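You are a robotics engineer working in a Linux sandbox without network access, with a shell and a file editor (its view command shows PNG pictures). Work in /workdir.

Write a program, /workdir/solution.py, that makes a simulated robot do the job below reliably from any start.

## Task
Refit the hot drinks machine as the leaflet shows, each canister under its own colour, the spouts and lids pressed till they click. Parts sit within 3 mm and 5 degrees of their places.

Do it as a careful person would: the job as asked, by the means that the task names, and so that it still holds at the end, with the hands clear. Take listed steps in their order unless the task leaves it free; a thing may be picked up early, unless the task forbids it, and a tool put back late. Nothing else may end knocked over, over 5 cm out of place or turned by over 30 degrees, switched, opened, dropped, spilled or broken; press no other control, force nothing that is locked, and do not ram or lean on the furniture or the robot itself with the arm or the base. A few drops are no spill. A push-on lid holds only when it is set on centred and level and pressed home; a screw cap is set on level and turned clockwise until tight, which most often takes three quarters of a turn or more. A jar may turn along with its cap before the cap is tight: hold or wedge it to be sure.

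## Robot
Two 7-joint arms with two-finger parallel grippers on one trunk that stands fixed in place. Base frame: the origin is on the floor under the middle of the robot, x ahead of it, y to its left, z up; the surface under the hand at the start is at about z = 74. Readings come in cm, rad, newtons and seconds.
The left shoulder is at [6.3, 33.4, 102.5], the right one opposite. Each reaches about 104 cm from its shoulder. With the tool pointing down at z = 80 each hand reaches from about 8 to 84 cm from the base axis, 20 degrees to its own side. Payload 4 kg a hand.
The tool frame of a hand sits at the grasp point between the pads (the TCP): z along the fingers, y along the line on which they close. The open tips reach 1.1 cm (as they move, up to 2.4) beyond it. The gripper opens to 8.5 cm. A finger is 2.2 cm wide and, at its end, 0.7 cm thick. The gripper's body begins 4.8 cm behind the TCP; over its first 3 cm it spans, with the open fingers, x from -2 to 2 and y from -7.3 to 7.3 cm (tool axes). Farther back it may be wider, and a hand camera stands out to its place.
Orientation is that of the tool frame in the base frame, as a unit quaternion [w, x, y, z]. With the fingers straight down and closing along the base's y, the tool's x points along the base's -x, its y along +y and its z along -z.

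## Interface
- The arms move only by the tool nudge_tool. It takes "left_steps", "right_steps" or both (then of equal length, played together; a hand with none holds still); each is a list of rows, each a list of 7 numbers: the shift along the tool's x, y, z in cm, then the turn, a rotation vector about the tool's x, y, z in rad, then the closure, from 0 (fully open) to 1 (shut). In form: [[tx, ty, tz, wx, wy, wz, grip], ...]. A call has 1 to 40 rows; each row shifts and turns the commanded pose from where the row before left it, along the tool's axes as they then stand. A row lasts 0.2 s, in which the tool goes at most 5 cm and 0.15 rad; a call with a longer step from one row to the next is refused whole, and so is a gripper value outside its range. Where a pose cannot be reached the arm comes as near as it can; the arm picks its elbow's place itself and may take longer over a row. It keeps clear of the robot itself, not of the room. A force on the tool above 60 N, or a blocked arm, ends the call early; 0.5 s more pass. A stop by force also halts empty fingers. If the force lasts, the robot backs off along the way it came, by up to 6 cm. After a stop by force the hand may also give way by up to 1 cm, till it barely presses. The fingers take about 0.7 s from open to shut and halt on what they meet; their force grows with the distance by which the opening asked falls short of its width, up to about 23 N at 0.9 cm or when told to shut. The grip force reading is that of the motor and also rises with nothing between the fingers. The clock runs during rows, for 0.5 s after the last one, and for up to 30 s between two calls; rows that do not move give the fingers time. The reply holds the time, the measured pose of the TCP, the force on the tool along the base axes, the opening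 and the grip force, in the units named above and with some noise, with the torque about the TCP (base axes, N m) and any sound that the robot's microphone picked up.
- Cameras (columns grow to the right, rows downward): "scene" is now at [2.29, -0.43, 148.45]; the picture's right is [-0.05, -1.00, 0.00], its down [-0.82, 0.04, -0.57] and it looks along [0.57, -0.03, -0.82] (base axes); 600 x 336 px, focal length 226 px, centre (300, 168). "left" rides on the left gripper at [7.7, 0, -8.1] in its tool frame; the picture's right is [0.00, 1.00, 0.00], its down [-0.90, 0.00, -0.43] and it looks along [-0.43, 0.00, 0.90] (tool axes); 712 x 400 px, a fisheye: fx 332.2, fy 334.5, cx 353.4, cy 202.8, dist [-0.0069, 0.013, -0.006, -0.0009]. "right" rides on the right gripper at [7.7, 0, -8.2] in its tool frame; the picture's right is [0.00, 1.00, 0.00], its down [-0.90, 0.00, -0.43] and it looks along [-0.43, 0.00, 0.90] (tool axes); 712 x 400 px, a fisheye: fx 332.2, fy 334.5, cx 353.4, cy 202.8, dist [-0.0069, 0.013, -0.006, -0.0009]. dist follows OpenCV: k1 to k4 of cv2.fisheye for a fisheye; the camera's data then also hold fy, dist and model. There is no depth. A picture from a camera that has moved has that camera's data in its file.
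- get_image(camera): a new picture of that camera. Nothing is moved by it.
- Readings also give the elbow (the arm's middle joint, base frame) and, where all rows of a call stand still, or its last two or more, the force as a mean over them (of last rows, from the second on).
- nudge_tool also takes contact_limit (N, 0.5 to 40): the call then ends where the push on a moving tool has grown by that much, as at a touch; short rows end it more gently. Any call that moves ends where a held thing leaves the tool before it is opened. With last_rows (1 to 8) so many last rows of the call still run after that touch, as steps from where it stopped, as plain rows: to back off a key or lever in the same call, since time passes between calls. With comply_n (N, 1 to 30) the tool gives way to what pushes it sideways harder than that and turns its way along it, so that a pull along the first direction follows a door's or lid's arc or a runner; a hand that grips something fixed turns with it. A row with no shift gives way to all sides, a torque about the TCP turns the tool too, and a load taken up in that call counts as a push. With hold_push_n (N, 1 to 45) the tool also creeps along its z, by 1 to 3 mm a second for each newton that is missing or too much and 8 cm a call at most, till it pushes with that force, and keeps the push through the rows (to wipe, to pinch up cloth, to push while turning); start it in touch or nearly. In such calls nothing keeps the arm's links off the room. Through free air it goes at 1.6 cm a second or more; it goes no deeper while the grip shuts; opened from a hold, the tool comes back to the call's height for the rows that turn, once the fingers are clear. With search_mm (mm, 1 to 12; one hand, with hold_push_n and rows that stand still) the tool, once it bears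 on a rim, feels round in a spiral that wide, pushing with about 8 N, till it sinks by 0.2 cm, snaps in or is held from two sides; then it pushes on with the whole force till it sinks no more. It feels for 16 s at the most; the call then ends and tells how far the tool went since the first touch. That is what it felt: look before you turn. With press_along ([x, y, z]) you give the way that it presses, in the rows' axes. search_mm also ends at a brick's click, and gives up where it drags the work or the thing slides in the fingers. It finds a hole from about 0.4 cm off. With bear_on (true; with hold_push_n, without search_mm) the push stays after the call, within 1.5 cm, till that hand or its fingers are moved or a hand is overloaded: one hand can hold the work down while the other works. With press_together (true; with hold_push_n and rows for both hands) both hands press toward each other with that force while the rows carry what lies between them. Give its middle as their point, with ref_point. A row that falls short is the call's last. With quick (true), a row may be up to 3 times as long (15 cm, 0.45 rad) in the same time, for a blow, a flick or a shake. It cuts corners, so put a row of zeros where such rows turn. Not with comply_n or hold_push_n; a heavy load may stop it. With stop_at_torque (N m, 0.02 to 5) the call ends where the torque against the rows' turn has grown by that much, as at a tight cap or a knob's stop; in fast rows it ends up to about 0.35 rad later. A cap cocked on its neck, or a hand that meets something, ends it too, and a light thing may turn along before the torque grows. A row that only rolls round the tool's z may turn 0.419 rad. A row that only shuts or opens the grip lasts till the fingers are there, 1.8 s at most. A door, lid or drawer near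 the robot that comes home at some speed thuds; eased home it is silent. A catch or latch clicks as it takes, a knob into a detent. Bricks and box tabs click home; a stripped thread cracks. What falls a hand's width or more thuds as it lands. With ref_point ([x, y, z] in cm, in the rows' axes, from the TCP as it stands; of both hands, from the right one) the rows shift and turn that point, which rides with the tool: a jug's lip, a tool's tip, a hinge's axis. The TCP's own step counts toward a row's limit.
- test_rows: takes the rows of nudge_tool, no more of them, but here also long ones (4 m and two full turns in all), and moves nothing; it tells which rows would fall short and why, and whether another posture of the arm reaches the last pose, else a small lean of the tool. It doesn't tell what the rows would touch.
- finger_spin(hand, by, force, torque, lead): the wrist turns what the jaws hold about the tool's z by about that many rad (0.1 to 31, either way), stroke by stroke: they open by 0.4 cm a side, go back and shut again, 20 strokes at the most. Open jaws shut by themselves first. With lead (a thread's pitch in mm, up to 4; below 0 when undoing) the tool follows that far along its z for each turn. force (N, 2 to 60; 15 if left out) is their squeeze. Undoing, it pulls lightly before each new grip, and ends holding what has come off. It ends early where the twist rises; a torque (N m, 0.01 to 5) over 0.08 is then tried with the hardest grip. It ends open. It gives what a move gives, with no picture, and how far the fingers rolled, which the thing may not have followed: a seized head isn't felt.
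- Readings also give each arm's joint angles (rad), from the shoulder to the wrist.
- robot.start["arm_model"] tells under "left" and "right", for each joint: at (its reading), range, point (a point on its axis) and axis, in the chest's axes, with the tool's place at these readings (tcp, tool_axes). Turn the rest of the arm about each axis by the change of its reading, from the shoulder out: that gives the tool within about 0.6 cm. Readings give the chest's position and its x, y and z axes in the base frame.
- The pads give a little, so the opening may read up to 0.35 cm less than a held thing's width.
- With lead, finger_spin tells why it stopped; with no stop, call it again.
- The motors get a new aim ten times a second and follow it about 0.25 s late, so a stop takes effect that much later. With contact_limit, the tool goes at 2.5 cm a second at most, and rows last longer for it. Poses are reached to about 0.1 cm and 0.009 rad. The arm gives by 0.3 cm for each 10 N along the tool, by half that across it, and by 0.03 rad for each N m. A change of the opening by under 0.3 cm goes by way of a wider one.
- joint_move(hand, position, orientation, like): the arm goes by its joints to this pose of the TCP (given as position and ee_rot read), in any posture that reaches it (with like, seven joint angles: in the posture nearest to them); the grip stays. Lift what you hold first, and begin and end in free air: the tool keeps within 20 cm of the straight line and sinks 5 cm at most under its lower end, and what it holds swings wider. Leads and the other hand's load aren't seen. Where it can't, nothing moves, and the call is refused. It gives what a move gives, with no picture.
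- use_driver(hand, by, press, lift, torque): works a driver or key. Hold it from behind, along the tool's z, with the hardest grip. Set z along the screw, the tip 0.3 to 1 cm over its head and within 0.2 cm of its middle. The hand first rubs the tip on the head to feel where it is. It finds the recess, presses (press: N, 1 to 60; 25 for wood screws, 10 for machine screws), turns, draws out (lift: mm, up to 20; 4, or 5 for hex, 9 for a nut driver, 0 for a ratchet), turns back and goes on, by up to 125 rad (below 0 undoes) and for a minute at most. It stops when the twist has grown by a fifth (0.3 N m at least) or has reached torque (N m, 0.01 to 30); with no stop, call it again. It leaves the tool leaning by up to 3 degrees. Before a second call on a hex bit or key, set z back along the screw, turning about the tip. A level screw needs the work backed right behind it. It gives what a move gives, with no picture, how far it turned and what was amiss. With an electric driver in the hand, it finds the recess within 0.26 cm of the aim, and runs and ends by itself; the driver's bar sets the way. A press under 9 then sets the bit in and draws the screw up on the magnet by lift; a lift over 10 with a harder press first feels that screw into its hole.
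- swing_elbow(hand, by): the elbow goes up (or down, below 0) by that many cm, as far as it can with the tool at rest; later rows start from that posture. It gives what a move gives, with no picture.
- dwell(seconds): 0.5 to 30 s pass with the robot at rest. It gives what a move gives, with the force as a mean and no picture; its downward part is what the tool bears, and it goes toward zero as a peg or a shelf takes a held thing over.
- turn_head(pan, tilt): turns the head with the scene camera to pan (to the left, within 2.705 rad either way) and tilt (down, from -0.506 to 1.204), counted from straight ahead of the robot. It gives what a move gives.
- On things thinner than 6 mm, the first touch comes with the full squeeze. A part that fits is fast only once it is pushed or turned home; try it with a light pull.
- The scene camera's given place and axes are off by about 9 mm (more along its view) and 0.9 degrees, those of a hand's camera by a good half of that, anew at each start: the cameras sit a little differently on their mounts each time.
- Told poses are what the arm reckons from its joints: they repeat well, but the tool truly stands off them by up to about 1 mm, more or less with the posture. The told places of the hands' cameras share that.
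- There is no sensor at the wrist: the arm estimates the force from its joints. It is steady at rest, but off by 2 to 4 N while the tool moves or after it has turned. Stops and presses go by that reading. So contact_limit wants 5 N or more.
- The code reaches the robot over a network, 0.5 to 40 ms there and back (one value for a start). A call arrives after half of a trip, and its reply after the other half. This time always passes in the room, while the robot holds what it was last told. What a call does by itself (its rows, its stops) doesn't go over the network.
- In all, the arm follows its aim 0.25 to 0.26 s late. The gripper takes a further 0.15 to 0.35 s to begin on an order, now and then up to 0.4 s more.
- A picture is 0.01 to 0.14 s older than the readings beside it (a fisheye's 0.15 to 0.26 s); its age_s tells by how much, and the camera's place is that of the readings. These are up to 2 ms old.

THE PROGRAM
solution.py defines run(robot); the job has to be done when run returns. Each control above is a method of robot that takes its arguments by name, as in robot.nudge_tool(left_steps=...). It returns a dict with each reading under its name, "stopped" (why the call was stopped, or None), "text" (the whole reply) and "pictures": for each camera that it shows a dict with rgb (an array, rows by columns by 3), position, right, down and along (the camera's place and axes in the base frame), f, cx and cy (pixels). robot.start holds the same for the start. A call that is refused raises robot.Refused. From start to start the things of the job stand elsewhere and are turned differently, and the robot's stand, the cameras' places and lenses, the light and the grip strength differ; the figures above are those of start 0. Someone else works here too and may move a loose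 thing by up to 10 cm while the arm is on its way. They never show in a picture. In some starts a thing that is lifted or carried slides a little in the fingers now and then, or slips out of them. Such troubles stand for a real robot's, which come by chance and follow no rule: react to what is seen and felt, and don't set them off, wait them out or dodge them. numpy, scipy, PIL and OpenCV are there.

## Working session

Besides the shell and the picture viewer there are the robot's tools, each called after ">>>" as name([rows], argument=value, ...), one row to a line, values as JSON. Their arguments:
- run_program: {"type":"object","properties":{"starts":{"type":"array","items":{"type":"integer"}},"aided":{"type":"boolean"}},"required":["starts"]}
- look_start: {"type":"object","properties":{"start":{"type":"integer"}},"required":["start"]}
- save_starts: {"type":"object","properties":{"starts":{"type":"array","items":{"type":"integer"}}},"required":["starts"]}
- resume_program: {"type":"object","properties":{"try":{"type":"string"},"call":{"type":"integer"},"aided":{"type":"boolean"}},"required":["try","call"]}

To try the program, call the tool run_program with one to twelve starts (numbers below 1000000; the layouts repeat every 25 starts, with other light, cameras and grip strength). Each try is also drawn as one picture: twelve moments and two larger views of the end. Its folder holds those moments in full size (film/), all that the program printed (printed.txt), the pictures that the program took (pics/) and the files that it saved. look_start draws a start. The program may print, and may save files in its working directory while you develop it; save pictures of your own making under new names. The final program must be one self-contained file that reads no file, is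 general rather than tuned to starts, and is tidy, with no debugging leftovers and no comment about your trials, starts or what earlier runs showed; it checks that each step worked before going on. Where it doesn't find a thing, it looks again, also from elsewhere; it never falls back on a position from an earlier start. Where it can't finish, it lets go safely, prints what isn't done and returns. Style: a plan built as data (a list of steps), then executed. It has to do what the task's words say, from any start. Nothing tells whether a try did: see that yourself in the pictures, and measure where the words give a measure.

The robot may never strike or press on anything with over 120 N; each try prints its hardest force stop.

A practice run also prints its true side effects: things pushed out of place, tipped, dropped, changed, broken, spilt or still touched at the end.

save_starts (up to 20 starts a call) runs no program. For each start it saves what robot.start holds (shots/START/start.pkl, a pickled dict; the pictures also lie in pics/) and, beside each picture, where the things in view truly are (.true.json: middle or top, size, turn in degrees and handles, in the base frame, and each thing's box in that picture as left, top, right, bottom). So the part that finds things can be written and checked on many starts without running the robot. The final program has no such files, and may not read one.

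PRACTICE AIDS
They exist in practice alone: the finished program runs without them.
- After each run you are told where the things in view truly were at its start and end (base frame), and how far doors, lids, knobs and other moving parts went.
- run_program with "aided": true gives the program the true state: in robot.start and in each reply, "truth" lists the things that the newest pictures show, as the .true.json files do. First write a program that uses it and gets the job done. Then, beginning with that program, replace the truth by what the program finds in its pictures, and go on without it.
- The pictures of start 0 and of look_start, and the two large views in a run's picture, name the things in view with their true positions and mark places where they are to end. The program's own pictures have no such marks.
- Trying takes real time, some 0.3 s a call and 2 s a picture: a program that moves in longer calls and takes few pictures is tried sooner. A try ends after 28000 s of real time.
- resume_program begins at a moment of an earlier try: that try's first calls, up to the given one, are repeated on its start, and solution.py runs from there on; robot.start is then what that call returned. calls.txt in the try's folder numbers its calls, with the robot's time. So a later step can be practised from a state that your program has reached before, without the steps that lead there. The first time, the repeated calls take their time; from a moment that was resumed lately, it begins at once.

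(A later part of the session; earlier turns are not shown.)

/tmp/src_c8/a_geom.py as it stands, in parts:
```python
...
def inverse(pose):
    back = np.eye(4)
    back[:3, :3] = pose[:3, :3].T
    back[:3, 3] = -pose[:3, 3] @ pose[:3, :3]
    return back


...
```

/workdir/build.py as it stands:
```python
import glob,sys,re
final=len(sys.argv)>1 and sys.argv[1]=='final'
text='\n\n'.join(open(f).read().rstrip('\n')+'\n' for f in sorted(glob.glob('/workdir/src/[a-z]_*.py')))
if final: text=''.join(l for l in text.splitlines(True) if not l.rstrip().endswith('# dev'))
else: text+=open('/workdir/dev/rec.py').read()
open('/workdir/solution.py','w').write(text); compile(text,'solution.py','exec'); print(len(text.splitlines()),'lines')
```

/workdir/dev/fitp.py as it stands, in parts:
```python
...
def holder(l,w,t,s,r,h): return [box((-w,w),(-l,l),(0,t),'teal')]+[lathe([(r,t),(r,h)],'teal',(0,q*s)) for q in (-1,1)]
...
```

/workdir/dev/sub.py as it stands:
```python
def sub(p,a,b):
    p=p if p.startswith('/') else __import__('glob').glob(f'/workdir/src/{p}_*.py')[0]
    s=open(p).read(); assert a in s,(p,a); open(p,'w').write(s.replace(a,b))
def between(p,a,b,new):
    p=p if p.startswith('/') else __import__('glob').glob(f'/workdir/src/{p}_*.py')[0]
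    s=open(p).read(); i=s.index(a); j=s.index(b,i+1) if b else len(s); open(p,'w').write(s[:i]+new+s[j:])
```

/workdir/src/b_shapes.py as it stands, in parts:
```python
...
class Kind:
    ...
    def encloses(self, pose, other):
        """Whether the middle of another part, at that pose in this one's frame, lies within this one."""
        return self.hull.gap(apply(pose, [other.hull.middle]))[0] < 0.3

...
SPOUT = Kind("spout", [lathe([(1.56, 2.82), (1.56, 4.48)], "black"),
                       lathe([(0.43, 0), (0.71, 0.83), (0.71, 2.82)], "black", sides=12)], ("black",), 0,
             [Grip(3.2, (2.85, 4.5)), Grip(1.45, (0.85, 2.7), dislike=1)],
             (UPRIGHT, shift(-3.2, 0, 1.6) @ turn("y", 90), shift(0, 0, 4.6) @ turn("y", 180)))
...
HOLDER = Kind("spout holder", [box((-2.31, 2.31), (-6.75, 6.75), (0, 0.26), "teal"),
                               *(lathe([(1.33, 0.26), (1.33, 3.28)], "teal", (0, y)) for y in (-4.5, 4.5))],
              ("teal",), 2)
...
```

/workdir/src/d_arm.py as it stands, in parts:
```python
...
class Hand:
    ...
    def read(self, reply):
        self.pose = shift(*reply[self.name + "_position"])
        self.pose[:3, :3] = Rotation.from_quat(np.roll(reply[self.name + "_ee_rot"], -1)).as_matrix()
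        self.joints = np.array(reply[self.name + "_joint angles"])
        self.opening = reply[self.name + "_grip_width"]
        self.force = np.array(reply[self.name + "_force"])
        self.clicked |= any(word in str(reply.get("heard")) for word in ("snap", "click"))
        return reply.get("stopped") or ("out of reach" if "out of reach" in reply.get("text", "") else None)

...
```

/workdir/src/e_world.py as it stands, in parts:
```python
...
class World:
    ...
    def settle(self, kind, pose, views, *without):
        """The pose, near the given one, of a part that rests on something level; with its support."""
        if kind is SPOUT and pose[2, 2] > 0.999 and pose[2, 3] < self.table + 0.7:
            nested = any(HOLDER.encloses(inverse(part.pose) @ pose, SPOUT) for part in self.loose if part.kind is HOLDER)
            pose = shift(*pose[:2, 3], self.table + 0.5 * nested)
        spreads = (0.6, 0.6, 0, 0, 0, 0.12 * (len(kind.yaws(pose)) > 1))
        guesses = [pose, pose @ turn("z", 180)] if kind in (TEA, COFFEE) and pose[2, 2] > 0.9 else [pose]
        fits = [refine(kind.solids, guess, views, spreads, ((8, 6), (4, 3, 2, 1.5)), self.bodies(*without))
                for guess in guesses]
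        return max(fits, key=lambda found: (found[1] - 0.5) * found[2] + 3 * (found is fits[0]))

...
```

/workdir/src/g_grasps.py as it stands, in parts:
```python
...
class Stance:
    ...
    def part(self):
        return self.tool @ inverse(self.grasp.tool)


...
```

```bash
cd /workdir; cat src/h_job.py
```

```text
# ---------------------------------------------------------------- doing the job

# Where each hand looks first: eye and target in the machine's frame, and heading; mirrored for the right hand.
SURVEY = [((-16, 24, 40), (-2, 22, 0), 0), ((-19, 3, 29), (0, 0, 11), 0), ((-14, -15, 24), (0, 0, 14), 55),
          ((2, 5, 48), (5, 17, 0), 90), ((22, 25, 44), (10, 22, 0), 180)]
# Where they look for what is still missing.
SECOND_LOOK = [((28, 27, 36), (31, 12, 0), -90), ((8, 22, 30), (12, 16, 0), -90), ((-20, 0, 26), (-8, 0, 0), 0),
               ((-8, 34, 34), (-2, 36, 0), 0), ((12, 34, 34), (22, 34, 0), 0)]
DOWN = np.array([0, 0, -1.0])
PERCHES = (1.2, 3.4)  # heights at which a fallen part may lie on other things
MOVES = 12  # the most that one step may take


class Job:
    """Carries out the plan's steps, checking each."""

    def __init__(self, robot, plan):
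        self.robot = robot
        self.hands = [Hand(robot, name) for name in HANDS]
        self.world = World(self.hands, [HOLDER] + [step.kind for step in plan])
        self.planner = Planner(self.world)

    @contextlib.contextmanager
    def reporting(self, doing):
        """Tells of a trouble instead of ending on it."""
        try:
            yield
        except (Trouble, self.robot.Refused) as trouble:
            print(f"{doing}: {trouble}")
            note("TROUBLE", trouble)  # dev
            self.world.machine is not None and snapshot(self)  # dev

    # ------------------------------------------------------------ getting about

    def travel(self, hand, goal):
        """Takes the hand to the goal along a free way; False if there is none."""
        planner, balls = self.planner, hand.balls()
        posture = planner.better_posture(hand, balls, planner.obstacles())
        if posture is not None:
            note("posture", hand.joints, posture)  # dev
            hand.take_posture(posture)
        routes = planner.routes(hand, hand.pose, hand.joints, goal, balls, planner.obstacles(), now=True)
        for poses, _ in itertools.islice(routes, 4):
            if hand.can_follow(poses):
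                stopped = hand.follow(poses, 3)
                note("travel", hand.name, len(poses), np.round(apart(hand.pose, goal), 2), stopped)  # dev
                if stopped:
                    raise Trouble(stopped)
                return True
            note("cannot follow")  # dev
        return False

    def reach(self, stance, goal):
        hand = stance.hand
        if not self.travel(hand, goal) and not hand.load:
            self.park(hand)
            self.travel(hand, goal)
        if np.any(np.array(apart(hand.pose, goal)) > (1.5, 10)):
            self.planner.failures.append((hand.name, stance.tool))
            raise Trouble(f"no free way for the {hand.name} hand")

    def park(self, hand):
        spot = hand.parking
        if np.linalg.norm(hand.pose[:3, 3] - spot[:3, 3]) > 5:
            roll = np.clip(hand.arm.roll(hand.pose, hand.joints), -150, 150)
            for share in (1, 0.6, 0):
                if self.travel(hand, spot @ pointing(hand.arm.bearing(spot) + share * roll - 180)):
                    return
            raise Trouble(f"no free way for the {hand.name} hand")

    def back_off(self, hand):
        hand.follow([hand.pose @ shift(0, 0, -depth) for depth in (0.5, 1.1, 2, 3.5, 5.3, HOVER)])

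    # ------------------------------------------------------------ looking

    def look(self, hand, eye, target, heading):
        """The view from the eye or a place near it; None if the hand can't get there."""
        with self.reporting("looking round"):
            self.park(self.world.other(hand))
            for pose in itertools.islice(self.planner.viewpoints(hand, eye, target, heading), 3):
                if self.travel(hand, pose):
                    return hand.view()
        return None

    def tour(self, stations):
        """The views from the stations, first with one hand and then, mirrored, with the other."""
        for hand in self.hands:
            side, machine = hand.arm.side, self.world.machine
            for eye, target, heading in stations:
                places = apply(machine, np.multiply([eye, target], (1, side, 1)))
                view = self.look(hand, *places, yaw_of(machine) + side * heading)
                if view:
                    yield view

    def find_machine(self):
        views = [hand.view(self.robot.start) for hand in self.hands]
        for hand, (heading, lean) in itertools.product(self.hands, ((0, 20), (-30, 10), (30, 10), (0, 35))):
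            if any(self.world.find_machine(view) for view in views):
                return views
            hand.follow(sweep(hand.pose, shift(*hand.pose[:3, 3]) @ pointing(heading, lean)))
            views = [hand.view()]
        raise Trouble("the machine is nowhere to be seen")

    def survey(self):
        world, views = self.world, []
        for view in itertools.chain(self.find_machine(), self.tour(SURVEY)):
            views.append(view)
            world.calibrate(view)
        for view in views:
            view.pose = view.tool @ view.hand.camera
        note("machine", world.machine[:3, 3], yaw_of(world.machine), [hand.mount for hand in self.hands])  # dev
        self.search(world.parts, views)
        world.mark_out()

    def search(self, parts, views=()):
        """Finds the parts that are missing anywhere on the table, looking from more places if need be."""
        more = self.tour(SECOND_LOOK if views else [SURVEY[0], SURVEY[3], SURVEY[4], *SECOND_LOOK])
        views, area = list(views) or list(itertools.islice(more, 3)), (apply(self.world.machine, (8, -3, 0)), (36, 52))
        self.world.find_parts(parts, views, *area)
        while any(part.pose is None and part.kind.grips for part in parts):
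            new = list(itertools.islice(more, 3))
            views += new
            self.world.find_parts(parts, views, *area, () if new else PERCHES)
            if not new:
                return

    def track_down(self, part):
        """Looks from several sides for a part that lies near its trace, whichever way up."""
        spot, part.pose, part.trace = np.r_[part.trace[:2], self.world.table], None, None
        hands = sorted(self.hands, key=lambda hand: -hand.arm.side * spot[1])
        views = (self.look(hand, apply(shift(*spot) @ turn("z", heading), (-9, 0, 29)), spot, heading)
                 for hand in hands for heading in (0, 90 * hand.arm.side, -90 * hand.arm.side, 180))
        self.world.find_parts([part], list(itertools.islice(filter(None, views), 3)), spot, (22, 22), PERCHES)

    def observe(self, hand, target):
        """Takes a picture, finds the target's exact place in it and follows up parts that have been moved."""
        world, view = self.world, hand.view()
        for part in sorted(world.loose, key=lambda part: part is not target):
            before = part.pose
            pose, share, count = world.settle(part.kind, before, [view], part)
            if part is target:  # dev
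                note("observe", part.kind.name, round(share, 2), count, np.round(untwist(inverse(before) @ pose), 2), truth(part.kind, pose))  # dev
            if share > 0.55 and (part is target or apart(before, pose)[0] > 1):
                part.pose = pose
            elif share < 0.4 and count > 40 or part is target:
                part.pose = None
                world.find_parts([part], [view], before[:3, 3], (18, 18))
                note("moved?", part.kind.name, round(share, 2), count, np.round(before[:3, 3], 1), part.pose is not None)  # dev
                if part.pose is None and (part is not target or share > 0.35):
                    part.pose = pose if part is target else before
                elif part.pose is None or part.pose[2, 2] < before[2, 2] - 0.1:
                    part.trace = before[:3, 3]

    def register(self, hand):
        """A picture whose place is corrected by the machine's edges in it."""
        world, view = self.world, hand.view()
        seen, share, count = refine(MACHINE, world.machine, [view], (0.1, 0.1, 0.1, 0.004, 0.004, 0.004),
                                    ((5, 3, 2, 1.5),), world.bodies()[1:] + hand.carrying(), view.pose)
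        fix = world.machine @ inverse(seen) if share > 0.5 and count > 40 else np.eye(4)
        note("register", round(share, 2), count, np.round(untwist(inverse(shift(*hand.pose[:3, 3])) @ fix @ shift(*hand.pose[:3, 3])), 3))  # dev
        view.pose, view.tool = fix @ view.pose, fix @ view.tool
        return view

    def check_load(self, hand, view):
        """Finds how the part sits in the fingers now; True if it has slid."""
        kind, grasp = hand.load.kind, hand.grasp
        expected = view.tool @ inverse(grasp.tool)
        frame = shift(*apply(expected, grasp.point))
        frame[:3, :3] = view.tool[:3, :3]
        bodies = self.world.bodies()
        fits = [refine(kind.solids, shift(0, 0, -sag) @ expected, [view], (0.04, 0.06, 0.04, 0.01, 0.015, 0.015),
                       ((5, 3, 2, 1.5),), bodies, frame) for sag in (0, 0.3, 0.6)]
        fits.append(refine(kind.solids, expected, [view], (0.5, 0.1, 0.5, 0.04, 0.15, 0.06),
                           ((22, 16, 11), (8, 5, 3), (2, 1.5)), bodies, frame))
        pose, share, _ = fits[np.argmax([share for _, share, _ in fits] - np.array([0, 0.08, 0.14, 0.25]))]
        note("load", kind.name, _, "firm %.2f" % fits[0][1], "sag %.2f %.2f" % (fits[1][1], fits[2][1]), "loose %.2f" % fits[3][1], np.round(untwist(inverse(frame) @ pose @ inverse(expected) @ frame), 2), truth(kind, pose))  # dev
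        if share < 0.4:
            raise Trouble(f"the {kind.name} isn't in the fingers as it should be")
        hand.grasp = Grasp(inverse(pose) @ view.tool, grasp.point, grasp.width)
        return np.any(np.array(apart(expected, pose)) > (0.45, 4))

    # ------------------------------------------------------------ handling

    def pick_up(self, part, stance):
        world, hand, grasp = self.world, stance.hand, stance.grasp
        hold = inverse(part.pose) @ stance.tool
        self.park(world.other(hand))
        hand.set_jaws(stance.opening)
        self.reach(stance, stance.tool @ shift(0, 0, -HOVER))
        self.observe(hand, part)
        if part.pose is None or np.any(np.array(apart(part.pose @ hold, stance.tool)) > (1.0, 8)):
            self.planner.failures.append((hand.name, stance.tool))
            raise Trouble(f"the {part.kind.name} has been moved")
        tool = part.pose @ hold
        if not self.planner.is_free(part, tool, stance.opening):
            raise Trouble(f"no room for the fingers at the {part.kind.name}")
        if hand.glide(tool, [apply(tool, (0, 0, -3.5))]):
            self.planner.failures.append((hand.name, tool))
            raise Trouble(f"the fingers met something at the {part.kind.name}")
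        pose, share, _ = world.settle(part.kind, part.pose, [hand.view()], part)
        note("close", round(share, 2), _, np.round(untwist(inverse(part.pose) @ pose), 2), truth(part.kind, pose))  # dev
        if share < 0.35 or apart(pose, part.pose)[0] > 0.6:
            raise Trouble(f"the {part.kind.name} has been moved")
        hand.set_jaws(0)
        note("grip", hand.name, part.kind.name, hand.opening, hand.force)  # dev
        if abs(hand.opening - grasp.width) > 0.45:
            raise Trouble(f"the fingers missed the {part.kind.name}")
        view, pose = hand.view(), tool @ inverse(grasp.tool)
        frame = shift(*apply(pose, grasp.point)) @ turn("z", heading_of(tool))
        spreads = (0.1, 0.2, 0, 0, 0, 0.04 * (len(part.kind.yaws(pose)) > 1))
        pose, *_ = refine(part.kind.solids, pose, [view], spreads, ((10, 6), (4, 3, 2, 1.5)), world.bodies(part), frame)
        note("held", np.round(_, 2), np.round(untwist(inverse(frame) @ pose @ grasp.tool @ inverse(tool) @ frame), 2), truth(part.kind, pose))  # dev
        hand.load, hand.grasp, hand.source = part, Grasp(inverse(pose) @ hand.pose, grasp.point, grasp.width), pose
        part.pose = None
        way = stance.way[::-1] @ inverse(stance.tool) @ hand.pose
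        stopped = hand.glide(way[-1], way[:-1, :3, 3], limit=12)
        if stopped:
            raise Trouble(stopped)

    def aim(self, hand, step, goal):
        """Looks at the held part and its seat; returns the tool's pose at which it sits there."""
        world, view = self.world, self.register(hand)
        if self.check_load(hand, view):
            raise Slid
        base = next((part for part in world.parts if step and part.step and part.kind is step.onto
                     and abs(part.step.seat[1] - step.seat[1]) < 1), None)
        if base:
            held = [(hand.load.kind.solids, view.tool @ inverse(hand.grasp.tool))]
            spreads = (0.05, 0.1, 0, 0, 0, 0.01 * bool(base.kind.folds))
            pose, share, _ = refine(base.kind.solids, base.pose, [view], spreads, ((5, 3, 2, 1.5),),
                                    world.bodies(base) + held)
            note("base", base.kind.name, round(share, 2), _, np.round(pose[:3, 3] - base.pose[:3, 3], 2), truth(base.kind, pose))  # dev
            base.pose = pose if share > 0.5 else base.pose
            goal = base.pose @ inverse(base.step.home(world)) @ goal
        return hand.pose @ inverse(view.tool) @ goal @ hand.grasp.tool

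    def tuck_in(self, hand, tool, step):
        """Dips one corner of a flat part into its frame, feels for the wall beside it and levels the part there.

        Returns the tool's pose at the goal as it was felt."""
        side, (x, y) = hand.arm.side, step.corner
        corner = shift(*apply(step.goal(self.world), (x, side * y, 0))) @ turn("z", yaw_of(self.world.machine))
        outward, hold = side * corner[:3, 1], inverse(corner) @ tool
        hand.glide(corner @ shift(0, -0.35 * side, 0.3) @ turn("x", -3 * side) @ hold, stride=0.3)
        start = hand.pose
        hand.glide(shift(*outward) @ start, stride=0.1, limit=6)
        wall = side * ((hand.pose[:3, 3] - start[:3, 3]) @ outward - 0.38)
        hand.glide(corner @ shift(0, wall, 0.3) @ hold, stride=0.2)
        note("tuck", round(wall, 2), hand.force)  # dev
        return corner @ shift(0, wall, 0) @ hold

    def grip_higher(self, hand, opening):
        """Takes a part that stands in its seat a little higher up, so that the fingertips have room below."""
        grasp, before = hand.grasp, hand.pose
        hand.set_jaws(opening)
        hand.glide(shift(0, 0, 0.35) @ before, stride=0.2)
        hand.set_jaws(0)
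        hand.grasp = Grasp(grasp.tool @ inverse(before) @ hand.pose, grasp.point, grasp.width)

    def set_in(self, hand, stance, step):
        """From just over the seat, lowers the part and presses it home; True if it got there."""
        raised = shift(*stance.way[-1, :3, 3] - stance.tool[:3, 3])
        tool = self.aim(hand, step, stance.part)
        for _ in range(3):
            if hand.glide(raised @ tool):
                return False
            last, tool = tool, self.aim(hand, step, stance.part)
            note("aim", np.round(tool[:3, 3] - stance.tool[:3, 3], 2), np.round(apart(last, tool), 2))  # dev
            if apart(last, tool)[0] < 0.2:
                break
        hand.clicked = False
        if step.corner:
            tool = self.tuck_in(hand, tool, step)
        hand.glide(shift(0, 0, -0.6) @ tool, [(*tool[:2, 3], hand.pose[2, 3] - 0.1)], 0.2, 6)
        note("touch", np.round(hand.pose[:3, 3] - tool[:3, 3], 2), hand.force, hand.clicked)  # dev
        if (step.clicks or hand.pose[2, 3] - tool[2, 3] > 0.25) and not (hand.clicked or step.corner):
            hand.feel(16 if step.clicks else 10, DOWN, search_mm=3)
            note("felt", np.round(hand.pose[:3, 3] - tool[:3, 3], 2), hand.force, hand.clicked)  # dev
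        if step.clicks:
            hand.glide(shift(0, 0, -1.0) @ hand.pose, (), 0.1, 14)
            note("press", np.round(hand.pose[:3, 3] - tool[:3, 3], 2), hand.force, hand.clicked)  # dev
        if step.clicks and not hand.clicked and hand.pose[2, 3] - tool[2, 3] < 0.3:
            self.grip_higher(hand, stance.opening)
            hand.glide(shift(0, 0, -1.0) @ hand.pose, (), 0.1, 14)
            note("again", np.round(hand.pose[:3, 3] - tool[:3, 3], 2), hand.force, hand.clicked)  # dev
        if hand.clicked if step.clicks else hand.pose[2, 3] - tool[2, 3] < 0.25:
            return True
        hand.glide(raised @ tool, limit=15)
        return False

    def let_go(self, hand, opening, pose):
        """Opens the fingers, leaving the part at about that pose, and draws the hand back."""
        part = hand.load
        hand.set_jaws(opening)
        part.pose, hand.load = pose, None
        self.back_off(hand)

    def deliver(self, move, step):
        """Takes the held part to its place; True if that is the step's seat and it went in."""
        hand, part, stance = move.pick.hand, move.part, move.place
        for _ in range(5):
            with contextlib.suppress(Slid):
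                self.reach(stance, stance.way[0] @ inverse(stance.grasp.tool) @ hand.grasp.tool)
                if not move.final:
                    if self.check_load(hand, hand.view()):
                        raise Slid
                    break
                for pose in stance.way[1:-1]:
                    hand.glide(pose @ inverse(stance.grasp.tool) @ hand.grasp.tool)
                if self.set_in(hand, stance, step):
                    self.let_go(hand, stance.opening, step.goal(self.world))
                    return True
            note("slid or stuck")  # dev
            hand.glide(stance.way[0] @ inverse(stance.grasp.tool) @ hand.grasp.tool, stance.way[:0:-1, :3, 3], limit=12)
            self.planner.failures.append((hand.name, stance.tool))
            stance = self.planner.restance(hand, stance.part, step.way if move.final else LIFT)
            if stance is None:
                raise Trouble(f"the {part.kind.name} can't be set down as it is held")
        else:
            raise Trouble(f"the {part.kind.name} doesn't go in")
        self.put_down(hand, stance)
        return False

    def put_down(self, hand, stance):
        tool = stance.part @ hand.grasp.tool
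        hand.glide(shift(0, 0, 1) @ tool)
        hand.glide(shift(0, 0, -0.7) @ tool, (), 0.2, 5)
        part = hand.load
        self.let_go(hand, stance.opening, part.kind.rested(stance.part, self.world.table))
        self.observe(hand, part)

    def push_home(self, part, step):
        world = self.world
        stance = self.planner.pusher(part, step)
        if stance is None:
            raise Trouble(f"no way to push the {part.kind.name} home")
        hand = stance.hand
        self.park(world.other(hand))
        hand.set_jaws(0)
        self.reach(stance, stance.way[0])
        hand.glide(stance.way[-1], stance.way[1:-1, :3, 3])
        forward = world.machine[:3, 0]
        hand.glide(shift(*0.8 * forward) @ stance.tool, (), 0.3, 8)
        note("pushed", np.round(hand.pose[:3, 3] - stance.tool[:3, 3], 2), hand.force)  # dev
        part.pose, part.pushes = step.home(world), part.pushes + 1
        hand.glide(shift(*-1.5 * forward) @ hand.pose)
        hand.set_jaws(WIDEST)
        self.back_off(hand)
        return hand

    def inspect(self, hand, part, step):
        """Finds a part that should be in its seat, from a second place if need be, and notes whether it is."""
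        kind, home, others = part.kind, step.home(self.world), self.world.bodies(part)
        widths, spin = ((12, 8, 5), (3, 2, 1.5)), 0.04 * bool(kind.folds)
        part.pose = home
        for again in (True, False):
            view = self.register(hand)
            level = refine(kind.solids, home, [view], (0.3, 0.3, 0.03, 0, 0, spin), widths, others)
            free = refine(kind.solids, level[0], [view], (0.4, 0.4, 0.4, 0.1, 0.1, spin), widths, others)
            pose, share, _ = free if free[1] > level[1] + 0.2 else level
            note("inspect", kind.name, _, "level %.2f" % level[1], np.round(untwist(inverse(home) @ level[0]), 2), "free %.2f" % free[1], np.round(untwist(inverse(home) @ free[0]), 2), truth(kind, pose))  # dev
            if share > 0.4 and np.all(np.array(kind.misfit(pose, home)) < (0.4, 4)):
                part.pose, part.step = pose, step
                return
            if not (again and self.look(hand, apply(home, (-15, 0, 17)), home[:3, 3], yaw_of(home))):
                break
        part.pose, part.trace = (pose, None) if share > 0.4 else (None, home[:3, 3])

    def still_holds(self, hand):
        hand.follow([], 2)
        try:
            return hand.opening > hand.grasp.width - 0.6 and self.check_load(hand, hand.view()) is not None
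        except Trouble:
            return hand.opening > 0.6

    def unload(self, hand):
        """Puts what the hand holds back, or on another free spot of the table; leaves a trace if it has fallen."""
        world, part = self.world, hand.load
        spots = [hand.source] * bool(hand.source[2, 3] < world.table + 5)
        for spot in itertools.chain(spots, itertools.islice(self.planner.spots(part, hand.pose[:3, 3]), 40)):
            stance = self.planner.restance(hand, spot, LIFT)
            if stance:
                if not self.still_holds(hand):
                    break
                with self.reporting(part.kind.name):
                    if self.travel(hand, stance.way[0]):
                        self.put_down(hand, stance)
                if hand.load is None:
                    return
        if self.still_holds(hand):
            hand.glide(shift(0, 0, world.table - hand.pose[2, 3]) @ hand.pose, limit=6)
        self.let_go(hand, hand.opening + 1.5 + hand.grasp.width * (hand.opening < 0.1), None)
        part.trace = (hand.source[:3, 3] + hand.pose[:3, 3]) / 2

    def recover(self):
        """After a trouble: sets down what a hand still holds, and draws the fingers back."""
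        for hand in self.hands:
            with self.reporting("letting go"):
                if hand.load:
                    self.unload(hand)
                if self.planner.is_hemmed_in(hand):
                    hand.set_jaws(min(WIDEST, hand.opening + 1.2))
                    self.back_off(hand)

    # ------------------------------------------------------------ the steps

    def is_done(self, step):
        return any(part.step is step for part in self.world.parts)

    def spares(self, kind):
        """The loose parts of that kind. What has been lost is looked for first."""
        for part in self.world.parts:
            if part.trace is not None:
                self.track_down(part)
        parts = [part for part in self.world.parts if part.kind is kind and part.step is None]
        if all(part.pose is None for part in parts):
            self.search(parts)
        if all(part.pose is None for part in parts):
            raise Trouble(f"the {kind.name} is nowhere to be seen")
        return [part for part in parts if part.pose is not None]

    def advance(self, step, parts):
        """Makes one move toward the step with one of the parts."""
        world, part = self.world, parts[0]
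        if part.pushes > 1 or not (step.slides and step.is_under_way(world, part.pose)):
            snapshot(self)  # dev
            move = self.planner.plan(parts, step)
            if move is None:
                for part in parts:
                    part.trace = part.pose[:3, 3]
                raise Trouble("no way to take it to its place")
            part, hand = move.part, move.pick.hand
            note("move", part.kind.name, move.pick.hand.name, move.final, "%.1f" % move.cost, *["%d/%d" % (heading_of(s.tool), np.degrees(np.arctan2(-s.tool[2, 0], -s.tool[2, 2]))) for s in (move.pick, move.place)], move.pick.grasp.width, move.pick.opening, move.place.opening)  # dev
            self.pick_up(part, move.pick)
            part.pushes = 0
            if not self.deliver(move, step):
                return
        if step.slides:
            hand = self.push_home(part, step)
        self.inspect(hand, part, step)

    def fit(self, step):
        for _ in range(MOVES):
            parts = self.spares(step.kind)
            with self.reporting(step.kind.name):
                self.advance(step, parts)
                if self.is_done(step):
                    return
                continue
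            self.recover()
        raise Trouble(f"the {step.kind.name} can't be fitted")

    def withdraw(self):
        """Leaves both hands empty and clear of everything."""
        if self.world.machine is not None:
            if any(hand.load for hand in self.hands):
                self.recover()
            for hand in self.hands:
                with self.reporting("withdrawing"):
                    self.park(hand)
```

```bash
cd /workdir; cat > /tmp/e1.py <<'EOF'
import sys; sys.path.insert(0,'/workdir/dev')
from sub import *
sub('e','''            nested = any(HOLDER.encloses(inverse(part.pose) @ pose, SPOUT) for part in self.loose if part.kind is HOLDER)
''','''            holders = [part for part in self.loose if part.kind is HOLDER]
            nested = any(HOLDER.encloses(inverse(holder.pose) @ pose, SPOUT) for holder in holders)
''')
sub('d','''        self.force = np.array(reply[self.name + "_force"])
''','''        self.force = np.array(reply[self.name + "_force"])  # dev
''')
EOF
python3 /tmp/e1.py; grep -n "rests" src/*.py | head -30; python3 build.py final; python3 dev/lint.py
```

```text
src/b_shapes.py:57:    rests: tuple = (UPRIGHT,)  # the ways in which it may lie on the table; the second is halfway to upside down
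src/b_shapes.py:82:        rest = max((rest @ symmetry for rest in self.rests for symmetry in self.symmetries),
src/b_shapes.py:115:    rests = (UPRIGHT, *(shift(0, side * 5.25, 2.8) @ turn("x", side * 90) for side in (-1, 1)),
src/b_shapes.py:117:    return Kind(name, solids, (colour, "powder"), 1, grips, rests)
src/e_world.py:91:        """The pose, near the given one, of a part that rests on something level; with its support."""
src/e_world.py:111:        for rest in kind.rests if kind is SPOUT or self.worktop is not None else [UPRIGHT]:
src/e_world.py:115:            turns = range(0, 360, 30) if kind is FUNNEL and rest is kind.rests[1] else (0,)
src/g_grasps.py:180:        rests = list(kind.rests[:2 if kind is SPOUT or up[2] < -0.5 else 1])
src/g_grasps.py:181:        rests += [rest for rest in kind.rests[len(rests):] if (rest @ kind.symmetries)[:, 2, :3].dot(up).max() > 0.95]
src/g_grasps.py:183:                          for rest in rests for yaw in kind.yaws(rest)[::6]])
1907 lines
attrs never read set()
undefined set()
```

```bash
cd /workdir; cat src/f_planner.py src/g_grasps.py
```

```text
# ---------------------------------------------------------------- ways through the room

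class Pilot:
    """Finds viewpoints and free ways for the hands."""

    def __init__(self, world):
        self.world = world

    def obstacles(self, *without):
        unseen = [(UNSEEN, self.world.machine)] if self.world.worktop is None else []
        return [(self.world.room, self.world.machine), *self.world.bodies(*without), *unseen]

    def arm_is_clear(self, hand, postures, poses, obstacles, now=False):
        """Whether the links stay off the room, and the arm off its own foot and the other arm (now, or parked)."""
        other = self.world.other(hand)
        rest = other.joints if now else other.parked
        links = hand.arm.links(postures)
        ours = np.concatenate([links[:, 7:], carried(HAND_BULK, poses)], 1)
        theirs = np.r_[other.arm.links(rest)[0], carried(HAND_BULK, other.arm.forward(rest)[0])[0]]
        for moving, still in ((ours[:, 13:], links[0, :7]), (ours, theirs)):
            gaps = np.linalg.norm(moving[:, :, None, :3] - still[:, :3], axis=-1) - moving[..., 3:] - still[:, 3]
            if gaps.min() < (1 if now else 2):
                return False
        return clearance(links[:, 7:], obstacles).min() > 0.5

    def detours(self, start, goal):
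        """Corners of ways between two places that rise, cross (in front of the machine if need be) and sink."""
        machine, table = self.world.machine, self.world.table
        a, b = start[:3, 3], goal[:3, 3]
        top = max(a[2], b[2])
        ways = [(0 if min(a[2], b[2]) > table + 16 or np.linalg.norm(a - b) < 9 else 45, [])]
        for level in {max(top, table + height) for height in (18, 25, 33, 41, 49, 56)}:
            ends = apply(inverse(machine), [a, b])
            middles = [[ends.mean(0)], [(ends[:, 0].max(), max(ends[:, 1], key=abs), 0)]]
            middles += [[(min(x, ends[k, 0]), ends[k, 1], 0) for k in which]
                        for x in (-3, -15) for which in ((0,), (1,), (0, 1))]
            for middle, rise, sink in itertools.product(middles, (1, 0.3, 0), (1, 0.3, 0)):
                corners = [(*a[:2], a[2] + rise * (level - a[2])),
                           *[(*point[:2], level) for point in apply(machine, middle)],
                           (*b[:2], b[2] + sink * (level - b[2]))]
                low = [(1 - share) * max(0, table + 18 - end[2]) for share, end in ((rise, a), (sink, b))]
                brink = max(0, EDGE + 12 - min(point[0] for point in middle))
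                ways.append((1.5 * sum(low) + 3 * brink, corners))
        found = {}
        for penalty, corners in ways:
            points = np.array([a, *corners, b])
            legs = np.linalg.norm(np.diff(points, axis=0), axis=1)
            corners = points[1:-1][(legs[:-1] > 0.5) & (np.linalg.norm(points[1:-1] - b, axis=1) > 0.5)]
            found.setdefault(corners.round().tobytes(), (penalty + legs.sum(), corners))
        return [corners for _, corners in sorted(found.values(), key=lambda way: way[0])]

    def routes(self, hand, start, joints, goal, balls, obstacles, now=False):
        """Free ways from start to goal, each with the posture in which it ends."""
        roll = hand.arm.roll(start, joints) - wrap(hand.arm.bearing(goal) - hand.arm.bearing(start))
        spins = wrap(heading_of(goal) - heading_of(start)) + np.array([-360, 0, 360])
        spins = sorted(spins[abs(roll + spins) < 215], key=lambda spin: abs(spin) + 15 * max(0, abs(roll + spin) - 175))
        ends = clearance(carried(balls, [start, goal]), obstacles)
        ways = self.detours(start, goal)
        for wanted, at_ends in ((2.5, 2.5), (1.0, 1.0), (0.8, 0.15))[:3 if now else 2]:
            failures = dict.fromkeys(spins, 0)
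            for corners, spin in itertools.product(ways, spins):
                if failures[spin] > 5:
                    continue
                poses = sweep(start, goal, corners, spin)
                if not hand.arm.within_reach(poses).all():
                    continue
                away = np.linalg.norm(poses[:, None, :3, 3] - [start[:3, 3], goal[:3, 3]], axis=-1)
                needed = np.minimum(wanted, (np.minimum(ends, at_ends) + 0.2 * np.maximum(0, away - 5)).min(1)) - 0.15
                gaps = (clearance(carried(balls[::every], poses), obstacles, wanted) for every in (12, 1))
                if all((gap >= needed).all() for gap in gaps):
                    postures = hand.arm.track(poses, joints)
                    if postures is not None and self.arm_is_clear(hand, postures, poses, obstacles, now):
                        yield poses, postures[-1]
                    failures[spin] += 1

    def better_posture(self, hand, balls, obstacles):
        """The posture with the elbow up, if the arm has wandered far from it and has room to go back."""
        (best,), (reached,) = hand.arm.guess(hand.pose, hand.joints)
        if reached and abs(hand.joints[2]) > abs(best[2]) + 0.5:
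            postures = np.linspace(hand.joints, best, 12)
            poses = hand.arm.forward(postures)[0]
            gaps = clearance(carried(balls, poses), obstacles)
            if gaps.min() > 2 and self.arm_is_clear(hand, postures, poses, obstacles, now=True):
                return best
        return None

    def reachable(self, hand, poses, obstacles):
        """Which of the poses the arm can take, clear of everything."""
        poses = np.array(poses)
        postures, good = hand.arm.guess(poses)
        for k in np.flatnonzero(good):
            good[k] = self.arm_is_clear(hand, postures[k:k + 1], poses[k:k + 1], obstacles[:2])
        return good

    def viewpoints(self, hand, eye, target, heading):
        """Poses that show the target, those closest to the wished-for eye and heading first."""
        inward = unit(np.r_[hand.arm.points[1, :2] - eye[:2], 0])
        wishes = []
        for pull, rise, swing, lean in itertools.product((0, 8, 16, 26, 38), (0, 10), (0, -25, 25), (-20, 0, 20, 40)):
            pose = shift(*eye + pull * inward + (0, 0, rise)) @ pointing(heading + swing, lean) @ shift(*-CAMERA)
            x, y, z = apply(inverse(pose), target) - CAMERA
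            off_centre = np.hypot((np.degrees(np.arctan2(-x, z)) - 20) / 14, np.degrees(np.arctan2(y, z)) / 24)
            if off_centre < 2:
                wishes.append((pull / 10 + rise / 8 + abs(swing) / 25 + abs(lean) / 60 + off_centre ** 2, pose))
        poses = np.array([pose for _, pose in sorted(wishes, key=lambda wish: wish[0])]).reshape(-1, 4, 4)
        obstacles = self.obstacles()
        for batch in np.array_split(poses, len(poses) // 12 + 1) if len(poses) else ():
            free = clearance(carried(hand_balls(WIDEST), batch), obstacles) > 2.5
            yield from batch[free & self.reachable(hand, batch, obstacles)]
# ---------------------------------------------------------------- grasps and moves

LEANS = (0, 8, 16, 24, 32, 38, 44, 50, 58, 70, 90, 110, 122, 135, 148, 164, 180)
BITES = (2.0, 1.4, 1.05, 0.75, 0.5, 0.25, 0.0)  # how far the fingertips reach past the point between the pads
LIFT = ((0, 0, 6), (0, 0, 1.5))
HOVER = 7.0


@dataclass(eq=False)
class Grasp:
    tool: np.ndarray  # the TCP in the part's frame
    point: tuple  # the point between the pads
    width: float
    cost: float = 0.0


@dataclass(eq=False)
class Stance:
    """A hand at a part that stands somewhere."""

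    hand: Hand
    grasp: Grasp
    tool: np.ndarray
    way: np.ndarray  # poses of the tool by which the part comes in, the outermost first
    opening: float  # of the jaws when they come or go
    joints: np.ndarray  # at the outermost pose
    cost: float

    @property
    def part(self):
        return self.tool @ inverse(self.grasp.tool)


@dataclass(eq=False)
class Move:
    part: Part
    pick: Stance
    place: Stance
    final: bool = True

    @property
    def cost(self):
        return self.pick.cost + self.place.cost + self.pick.grasp.cost


@functools.lru_cache(maxsize=None)
def grasps_by(kind, grip, slack):
    """All the ways to hold a part of that kind by that grip, if the fingers may be off to a side by the slack."""
    (low, high), frame, options = grip.heights, UPRIGHT if grip.frame is None else grip.frame, []
    face = np.array([(x, 0, z) for x in np.linspace(-1, 1, 21) * grip.half_length for z in np.arange(low, high, 0.05)])
    for lean, bite in itertools.product(sorted({wrap(way * lean) for lean in LEANS for way in (1, -1)}), BITES):
        level = high - 0.5 if abs(lean) <= 90 else low + 0.3
        tips = shift(0, 0, level) @ pointing(0, lean) @ shift(0, 0, bite)
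        across, _, along = apply(inverse(tips), face).T
        covered = face[(abs(across) < 1.1) & (along < 0), 2]
        cover = np.ptp(covered) if len(covered) else 0
        cost = grip.dislike + 2 * max(0, 1.5 - cover) ** 2 + 0.2 * (BITES[0] - bite)
        for flip in ((0, 180) if kind.folds == 1 or frame[0, 3] else (0,)) if cover > 0.5 else ():
            tool = frame @ turn("z", flip) @ tips @ shift(0, 0, -fingertip(grip.width))
            options.append(Grasp(tool, apply(frame, (0, 0, level)), grip.width, cost))
    balls, tools = hand_balls(round(grip.width + 0.7, 1)), np.array([grasp.tool for grasp in options])
    gaps = np.min([clearance(carried(balls, tools @ shift(x)), [(kind.solids, UPRIGHT)]) for x in {-slack, slack}], 0)
    return [grasp for grasp, gap in zip(options, gaps) if gap > 0.16]


def grasps(kind, pose):
    """The ways to hold a part of that kind that lies so."""
    fallen = pose[2, 2] < 0.9
    return [grasp for grip in kind.grips if fallen or not grip.for_fallen
            for grasp in grasps_by(kind, grip, 0.25 * fallen)]


def lean_cost(pose, grasp):
    lean = np.degrees(np.arccos(np.clip(-(pose @ grasp.tool)[2, 2], -1, 1)))
    return lean / 60 + (lean / 50) ** 4 if lean < 72 else np.inf


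def posture_cost(arm, joints):
    """Dislike of joints near their ends, a stretched elbow and a straight wrist."""
    slack = np.minimum(joints - arm.low, arm.high - joints).min(-1)
    return (4 * np.maximum(0, 0.3 - slack) + 3 * np.maximum(0, 0.7 - joints[..., 3])
            + 3 * np.maximum(0, 0.35 - abs(joints[..., 5])) + 0.3 * abs(joints[..., 2]))


class Planner(Pilot):
    """Chooses which hand takes which part how, and where to."""

    def __init__(self, world):
        super().__init__(world)
        self.failures, self.known = [], {}

    def ease(self, kind, grasp, tools, way, obstacles, margin):
        """For each pose of the hand at a part: the dislike of how tight it is there, and how wide to open."""
        width, offsets = round(grasp.width, 1), np.array([shift(*offset) for offset in way])
        costs, openings = np.full(len(tools), np.inf), np.zeros(len(tools))
        shut = hand_balls(width)
        for k in np.flatnonzero(clearance(carried(shut[::6], tools), obstacles, 0.2) > margin - 0.05):
            path = np.concatenate([offsets, (offsets[:-1] + offsets[1:]) / 2, [np.eye(4)]]) @ tools[k]
            if clearance(carried(shut, path), obstacles, 0.2).min() < margin - 0.05:
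                continue
            back = tools[k] @ np.array([shift(0, 0, -depth) for depth in (0, 1.5, 3.5, HOVER)])
            for play, dislike in ((2.0, 0), (1.1, 0.4), (0.7, 1.2)) if width else ((0, 0),):
                balls = hand_balls(round(min(width + play, WIDEST), 1))
                bulk = clearance(carried(balls[balls[:, 3] > 0], back), obstacles, 1.2).min()
                pads = clearance(carried(balls[balls[:, 3] == 0], back), obstacles, 0.5).min()
                own = clearance(carried(balls, grasp.tool), [(kind.solids, np.eye(4))], 0.3)[0] if play > 1.5 else 1
                cost = dislike + 1.2 * (1.2 - bulk) + 1.5 * (0.5 - pads)
                if min(bulk, pads, own) > margin and cost < costs[k]:
                    costs[k], openings[k] = cost, width + play
                    if cost < 0.4:
                        break
        return costs, openings

    def stances(self, kind, pose, grasp, way, obstacles, hands, margin=0.15):
        """For each of the hands that can hold the part so at that pose, its best stance."""
        way = np.array(way, float) @ self.world.machine[:3, :3].T
        tools = pose @ kind.symmetries @ grasp.tool
        tools = tools[(tools[:, 2, 2] < -0.3) & np.any([hand.arm.within_reach(tools) for hand in hands], 0)]
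        costs, openings = self.ease(kind, grasp, tools, way, obstacles, margin)
        tools, openings, costs = (values[np.isfinite(costs)] for values in (tools, openings, costs))
        costs = costs + [lean_cost(tool @ inverse(grasp.tool), grasp) + abs(heading_of(tool)) / 400 for tool in tools]
        best = {}
        for hand in hands if len(tools) else ():
            poses = np.stack([shift(*way[0]) @ tools, tools, tools @ shift(0, 0, -HOVER)], 1)
            joints, reached = hand.arm.guess(poses)
            joints, reached = joints.reshape(-1, 3, 7), reached.reshape(-1, 3)
            total = costs + posture_cost(hand.arm, joints).max(1) + np.maximum(0, -hand.arm.side * tools[:, 1, 3]) / 60
            total += [sum(3 for name, tool in self.failures if name == hand.name
                          and np.all(np.array(apart(tool, each)) < (1.5, 12))) for each in tools]
            good = reached.all(1) & (np.ptp(joints, axis=1).max(1) < 1.2)
            for k in sorted(np.flatnonzero(good), key=total.__getitem__):
                if self.arm_is_clear(hand, joints[k], poses[k], obstacles):
                    best[hand] = Stance(hand, grasp, tools[k], np.array([shift(*offset) for offset in way]) @ tools[k],
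                                        openings[k], joints[k, 0], total[k])
                    break
        return best

    def stances_of(self, part, pose, way, grasp):
        """The stances at a part as if it stood at the pose, remembered while one plan is made."""
        key = part, pose.tobytes(), grasp, way
            self.known[key] = self.stances(part.kind, pose, grasp, way, self.obstacles(part), self.world.hands)

    def transfer(self, part, start, way_out, goal, way_in, limit):
        """The best move of a part from the start to the goal in one grasp, if one costs less than the limit."""
        kind, best, blocked = part.kind, None, 0
        floors = {grasp: grasp.cost + sum(min(lean_cost(pose @ symmetry, grasp) for symmetry in kind.symmetries[::3])
                                          for pose in (start, goal)) for grasp in grasps(kind, start)}
        ends = [(start, way_out), (goal, way_in)]
        known, new = ends if start is part.pose else ends[::-1]
        for grasp in sorted(floors, key=floors.get):
            if floors[grasp] + 0.9 > limit or blocked > 3:
                break
            for hand, first in self.stances_of(part, *known, grasp).items():
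                second = first.cost + grasp.cost < limit and self.stances_of(part, *new, grasp).get(hand)
                move = second and (Move(part, first, second) if start is part.pose else Move(part, second, first))
                if move and move.cost < limit:
                    balls = np.r_[hand_balls(round(grasp.width, 1)), carried(kind.balls, inverse(grasp.tool))[0]]
                    if next(self.routes(hand, move.pick.way[0], move.pick.joints, move.place.way[0], balls,
                                        self.obstacles(part)), None):
                        best, limit = move, move.cost - 0.15
                    else:
                        blocked += 1
        return best

    def spots(self, part, near, shunned=()):
        """Poses at which the part could be put down with room around it, the handiest first."""
        world, kind = self.world, part.kind
        others = world.bodies(part) + [(world.room[1:], world.machine)]
        grid = apply(world.machine, np.mgrid[EDGE + 9:24:2, -50:50:2, :1].reshape(3, -1).T)
        grid = grid[(grid[:, :2] @ world.worktop[:, :2].T + world.worktop[:, 2]).max(1) < 0]
        for point in shunned:
            grid = grid[np.linalg.norm(grid[:, :2] - point[:2], axis=1) > 17]
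        columns = np.dstack([grid[:, None] + [(0, 0, 0.2), (0, 0, 1.5), (0, 0, 11.5)], np.zeros((len(grid), 3))])
        room = clearance(columns, others, 20) - np.hypot(*kind.balls[:, :2].T).max()
        costs = (np.linalg.norm(grid[:, :2] - near[:2], axis=1) / 20 + np.maximum(0, 7 - room) / 1.5
                 + np.maximum(0, EDGE + 18 - apply(inverse(world.machine), grid)[:, 0]) / 8)
        up = (UPRIGHT if part.pose is None else part.pose)[2, :3]
        rests = list(kind.rests[:2 if kind is SPOUT or up[2] < -0.5 else 1])
        rests += [rest for rest in kind.rests[len(rests):] if (rest @ kind.symmetries)[:, 2, :3].dot(up).max() > 0.95]
        turns = np.array([turn("z", yaw + yaw_of(world.machine)) @ rest
                          for rest in rests for yaw in kind.yaws(rest)[::6]])
        chosen = []
        for k in np.argsort(costs):
            if room[k] > -4 and len(chosen) < 6 and all(np.linalg.norm(grid[k] - spot) > 9 for spot in chosen):
                poses = shift(*grid[k]) @ turns
                poses = poses[clearance(carried(kind.balls, poses), others) > 1]
                chosen += [grid[k]] * bool(len(poses))
                yield from poses

    def onward(self, part, spot, step, limit):
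        """The cost of fitting a part from the spot, or else of standing it up there first."""
        goals = [(step.goal(self.world), step.way, 0)]
        if part.kind is not SPOUT and spot[2, 2] < 0.9:
            goals += [(shift(*spot[:2, 3], self.world.table) @ turn("z", yaw), LIFT, 4) for yaw in range(0, 360, 90)]
        moves = ((self.transfer(part, spot, LIFT, goal, way, limit), extra) for goal, way, extra in goals)
        return next((move.cost + extra for move, extra in moves if move), np.inf)

    def put_aside(self, part, way_out, limit, step=None, shunned=()):
        """The best move of a part to a free spot, with its cost; given a step, to one from which it can be fitted."""
        world, options = self.world, []
        near = (part.pose[:3, 3] + world.machine[:3, 3]) / 2 - (10, 0, 0) if step else part.pose[:3, 3]
        for spot in self.spots(part, near, shunned):
            move = self.transfer(part, part.pose, way_out, spot, LIFT, limit)
            cost = move.cost + (self.onward(part, spot, step, limit) if step else 0) if move else np.inf
            if cost < np.inf:
                move.final = False
                options.append((cost, move))
                if len(options) == 4:
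                    break
        return min(options, key=lambda option: option[0], default=(np.inf, None))

    def can_hold(self, part, pose, way, without=()):
        """Whether the part has room at the pose, and some hand can hold it there."""
        others = [(other.kind.solids, other.pose) for other in self.world.loose if other not in (part, *without)]
        if pose is not part.pose:
            path = [pose @ shift(*offset) for offset in (*way, (0, 0, 0))]
            if clearance(carried(part.kind.balls, path), others).min() < 0.2:
                return False
        return any(self.stances(part.kind, pose, grasp, way, self.obstacles(part, *without), self.world.hands)
                   for grasp in sorted(grasps(part.kind, pose), key=lambda grasp: lean_cost(pose, grasp) + grasp.cost))

    def is_free(self, part, tool, opening):
        """Whether the open hand can go to that pose at a part without meeting anything else."""
        path = tool @ np.array([shift(0, 0, -depth) for depth in (0, 1.5, 3.5)])
        return clearance(carried(hand_balls(round(min(opening, WIDEST), 1)), path), self.obstacles(part)).min() > -0.05

    def is_hemmed_in(self, hand):
        return clearance(carried(hand.balls(), hand.pose), self.obstacles())[0] < 1

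    def restance(self, hand, pose, way):
        """The stance at which the hand sets down its load as it holds it now."""
        return self.stances(hand.load.kind, pose, hand.grasp, way, self.obstacles(), [hand], -0.05).get(hand)

    def pusher(self, part, step, without=()):
        """The best stance at which shut fingers have pushed a part home, if there is one."""
        (x, z), options = step.push, []
        way = ((-step.slides - 1.6, 0, 4), (-step.slides - 1.3, 0, step.tip[0]))
        for roll, lean in itertools.product((0, -16, 16, -28, 28), (14, 20, 26, 32, 38)):
            tool = shift(x, 0, z) @ turn("x", roll) @ pointing(0, lean) @ shift(0, 0, -fingertip(0))
            push = Grasp(tool, (x, 0, z), 0, abs(roll) / 10 + abs(lean - 32) / 12)
            options += self.stances(part.kind, step.home(self.world), push, way, self.obstacles(part, *without),
                                    self.world.hands).values()
        return min(options, key=lambda stance: stance.cost + stance.grasp.cost, default=None)

    def can_seat(self, part, step, without=()):
        return (self.can_hold(part, step.goal(self.world), step.way, without)
                and (not step.push or self.pusher(part, step, without) is not None))

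    def plan(self, parts, step):
        """The next move, if any: a part to its seat, to a better place first, or a neighbour out of the way."""
        world, goal, self.known = self.world, step.goal(self.world), {}
        ways = {part: step.way if apart(part.pose, goal)[0] < 4 else LIFT for part in parts}
        free = [part for part in parts if self.can_seat(part, step) and self.can_hold(part, part.pose, ways[part])]
        for limit in (9, 20):
            direct = [self.transfer(part, part.pose, ways[part], goal, step.way, limit) for part in free]
            options = [(move.cost, move) for move in direct if move]
            if all(cost > 5.5 for cost, _ in options):
                options += [self.put_aside(part, ways[part], limit, step) for part in free]
            _, move = min(options, key=lambda option: option[0], default=(np.inf, None))
            if move:
                return move
        for part, at_seat in itertools.product(parts, (True, False)):
            balls = carried(part.kind.balls, goal if at_seat else part.pose)
            others = sorted((other for other in world.loose if other is not part and other.kind.grips),
                            key=lambda other: clearance(balls, [(other.kind.solids, other.pose)], 30))
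            has_room = (functools.partial(self.can_seat, part, step) if at_seat else
                        functools.partial(self.can_hold, part, part.pose, ways[part]))
            count = next((count for count in range(4) if has_room(others[:count])), 0)
            if count:
                _, move = self.put_aside(others[count - 1], LIFT, 12, shunned=(goal[:3, 3], part.pose[:3, 3]))
                if move:
                    return move
        return None
```

```bash
cd /workdir; sed -i 's/# the ways in which it may lie on the table; the second is halfway to upside down/# the ways in which it may lie on the table, the handiest first/' src/b_shapes.py; python3 build.py; cp -r src /tmp/src_c9a
```

```text
1983 lines
```

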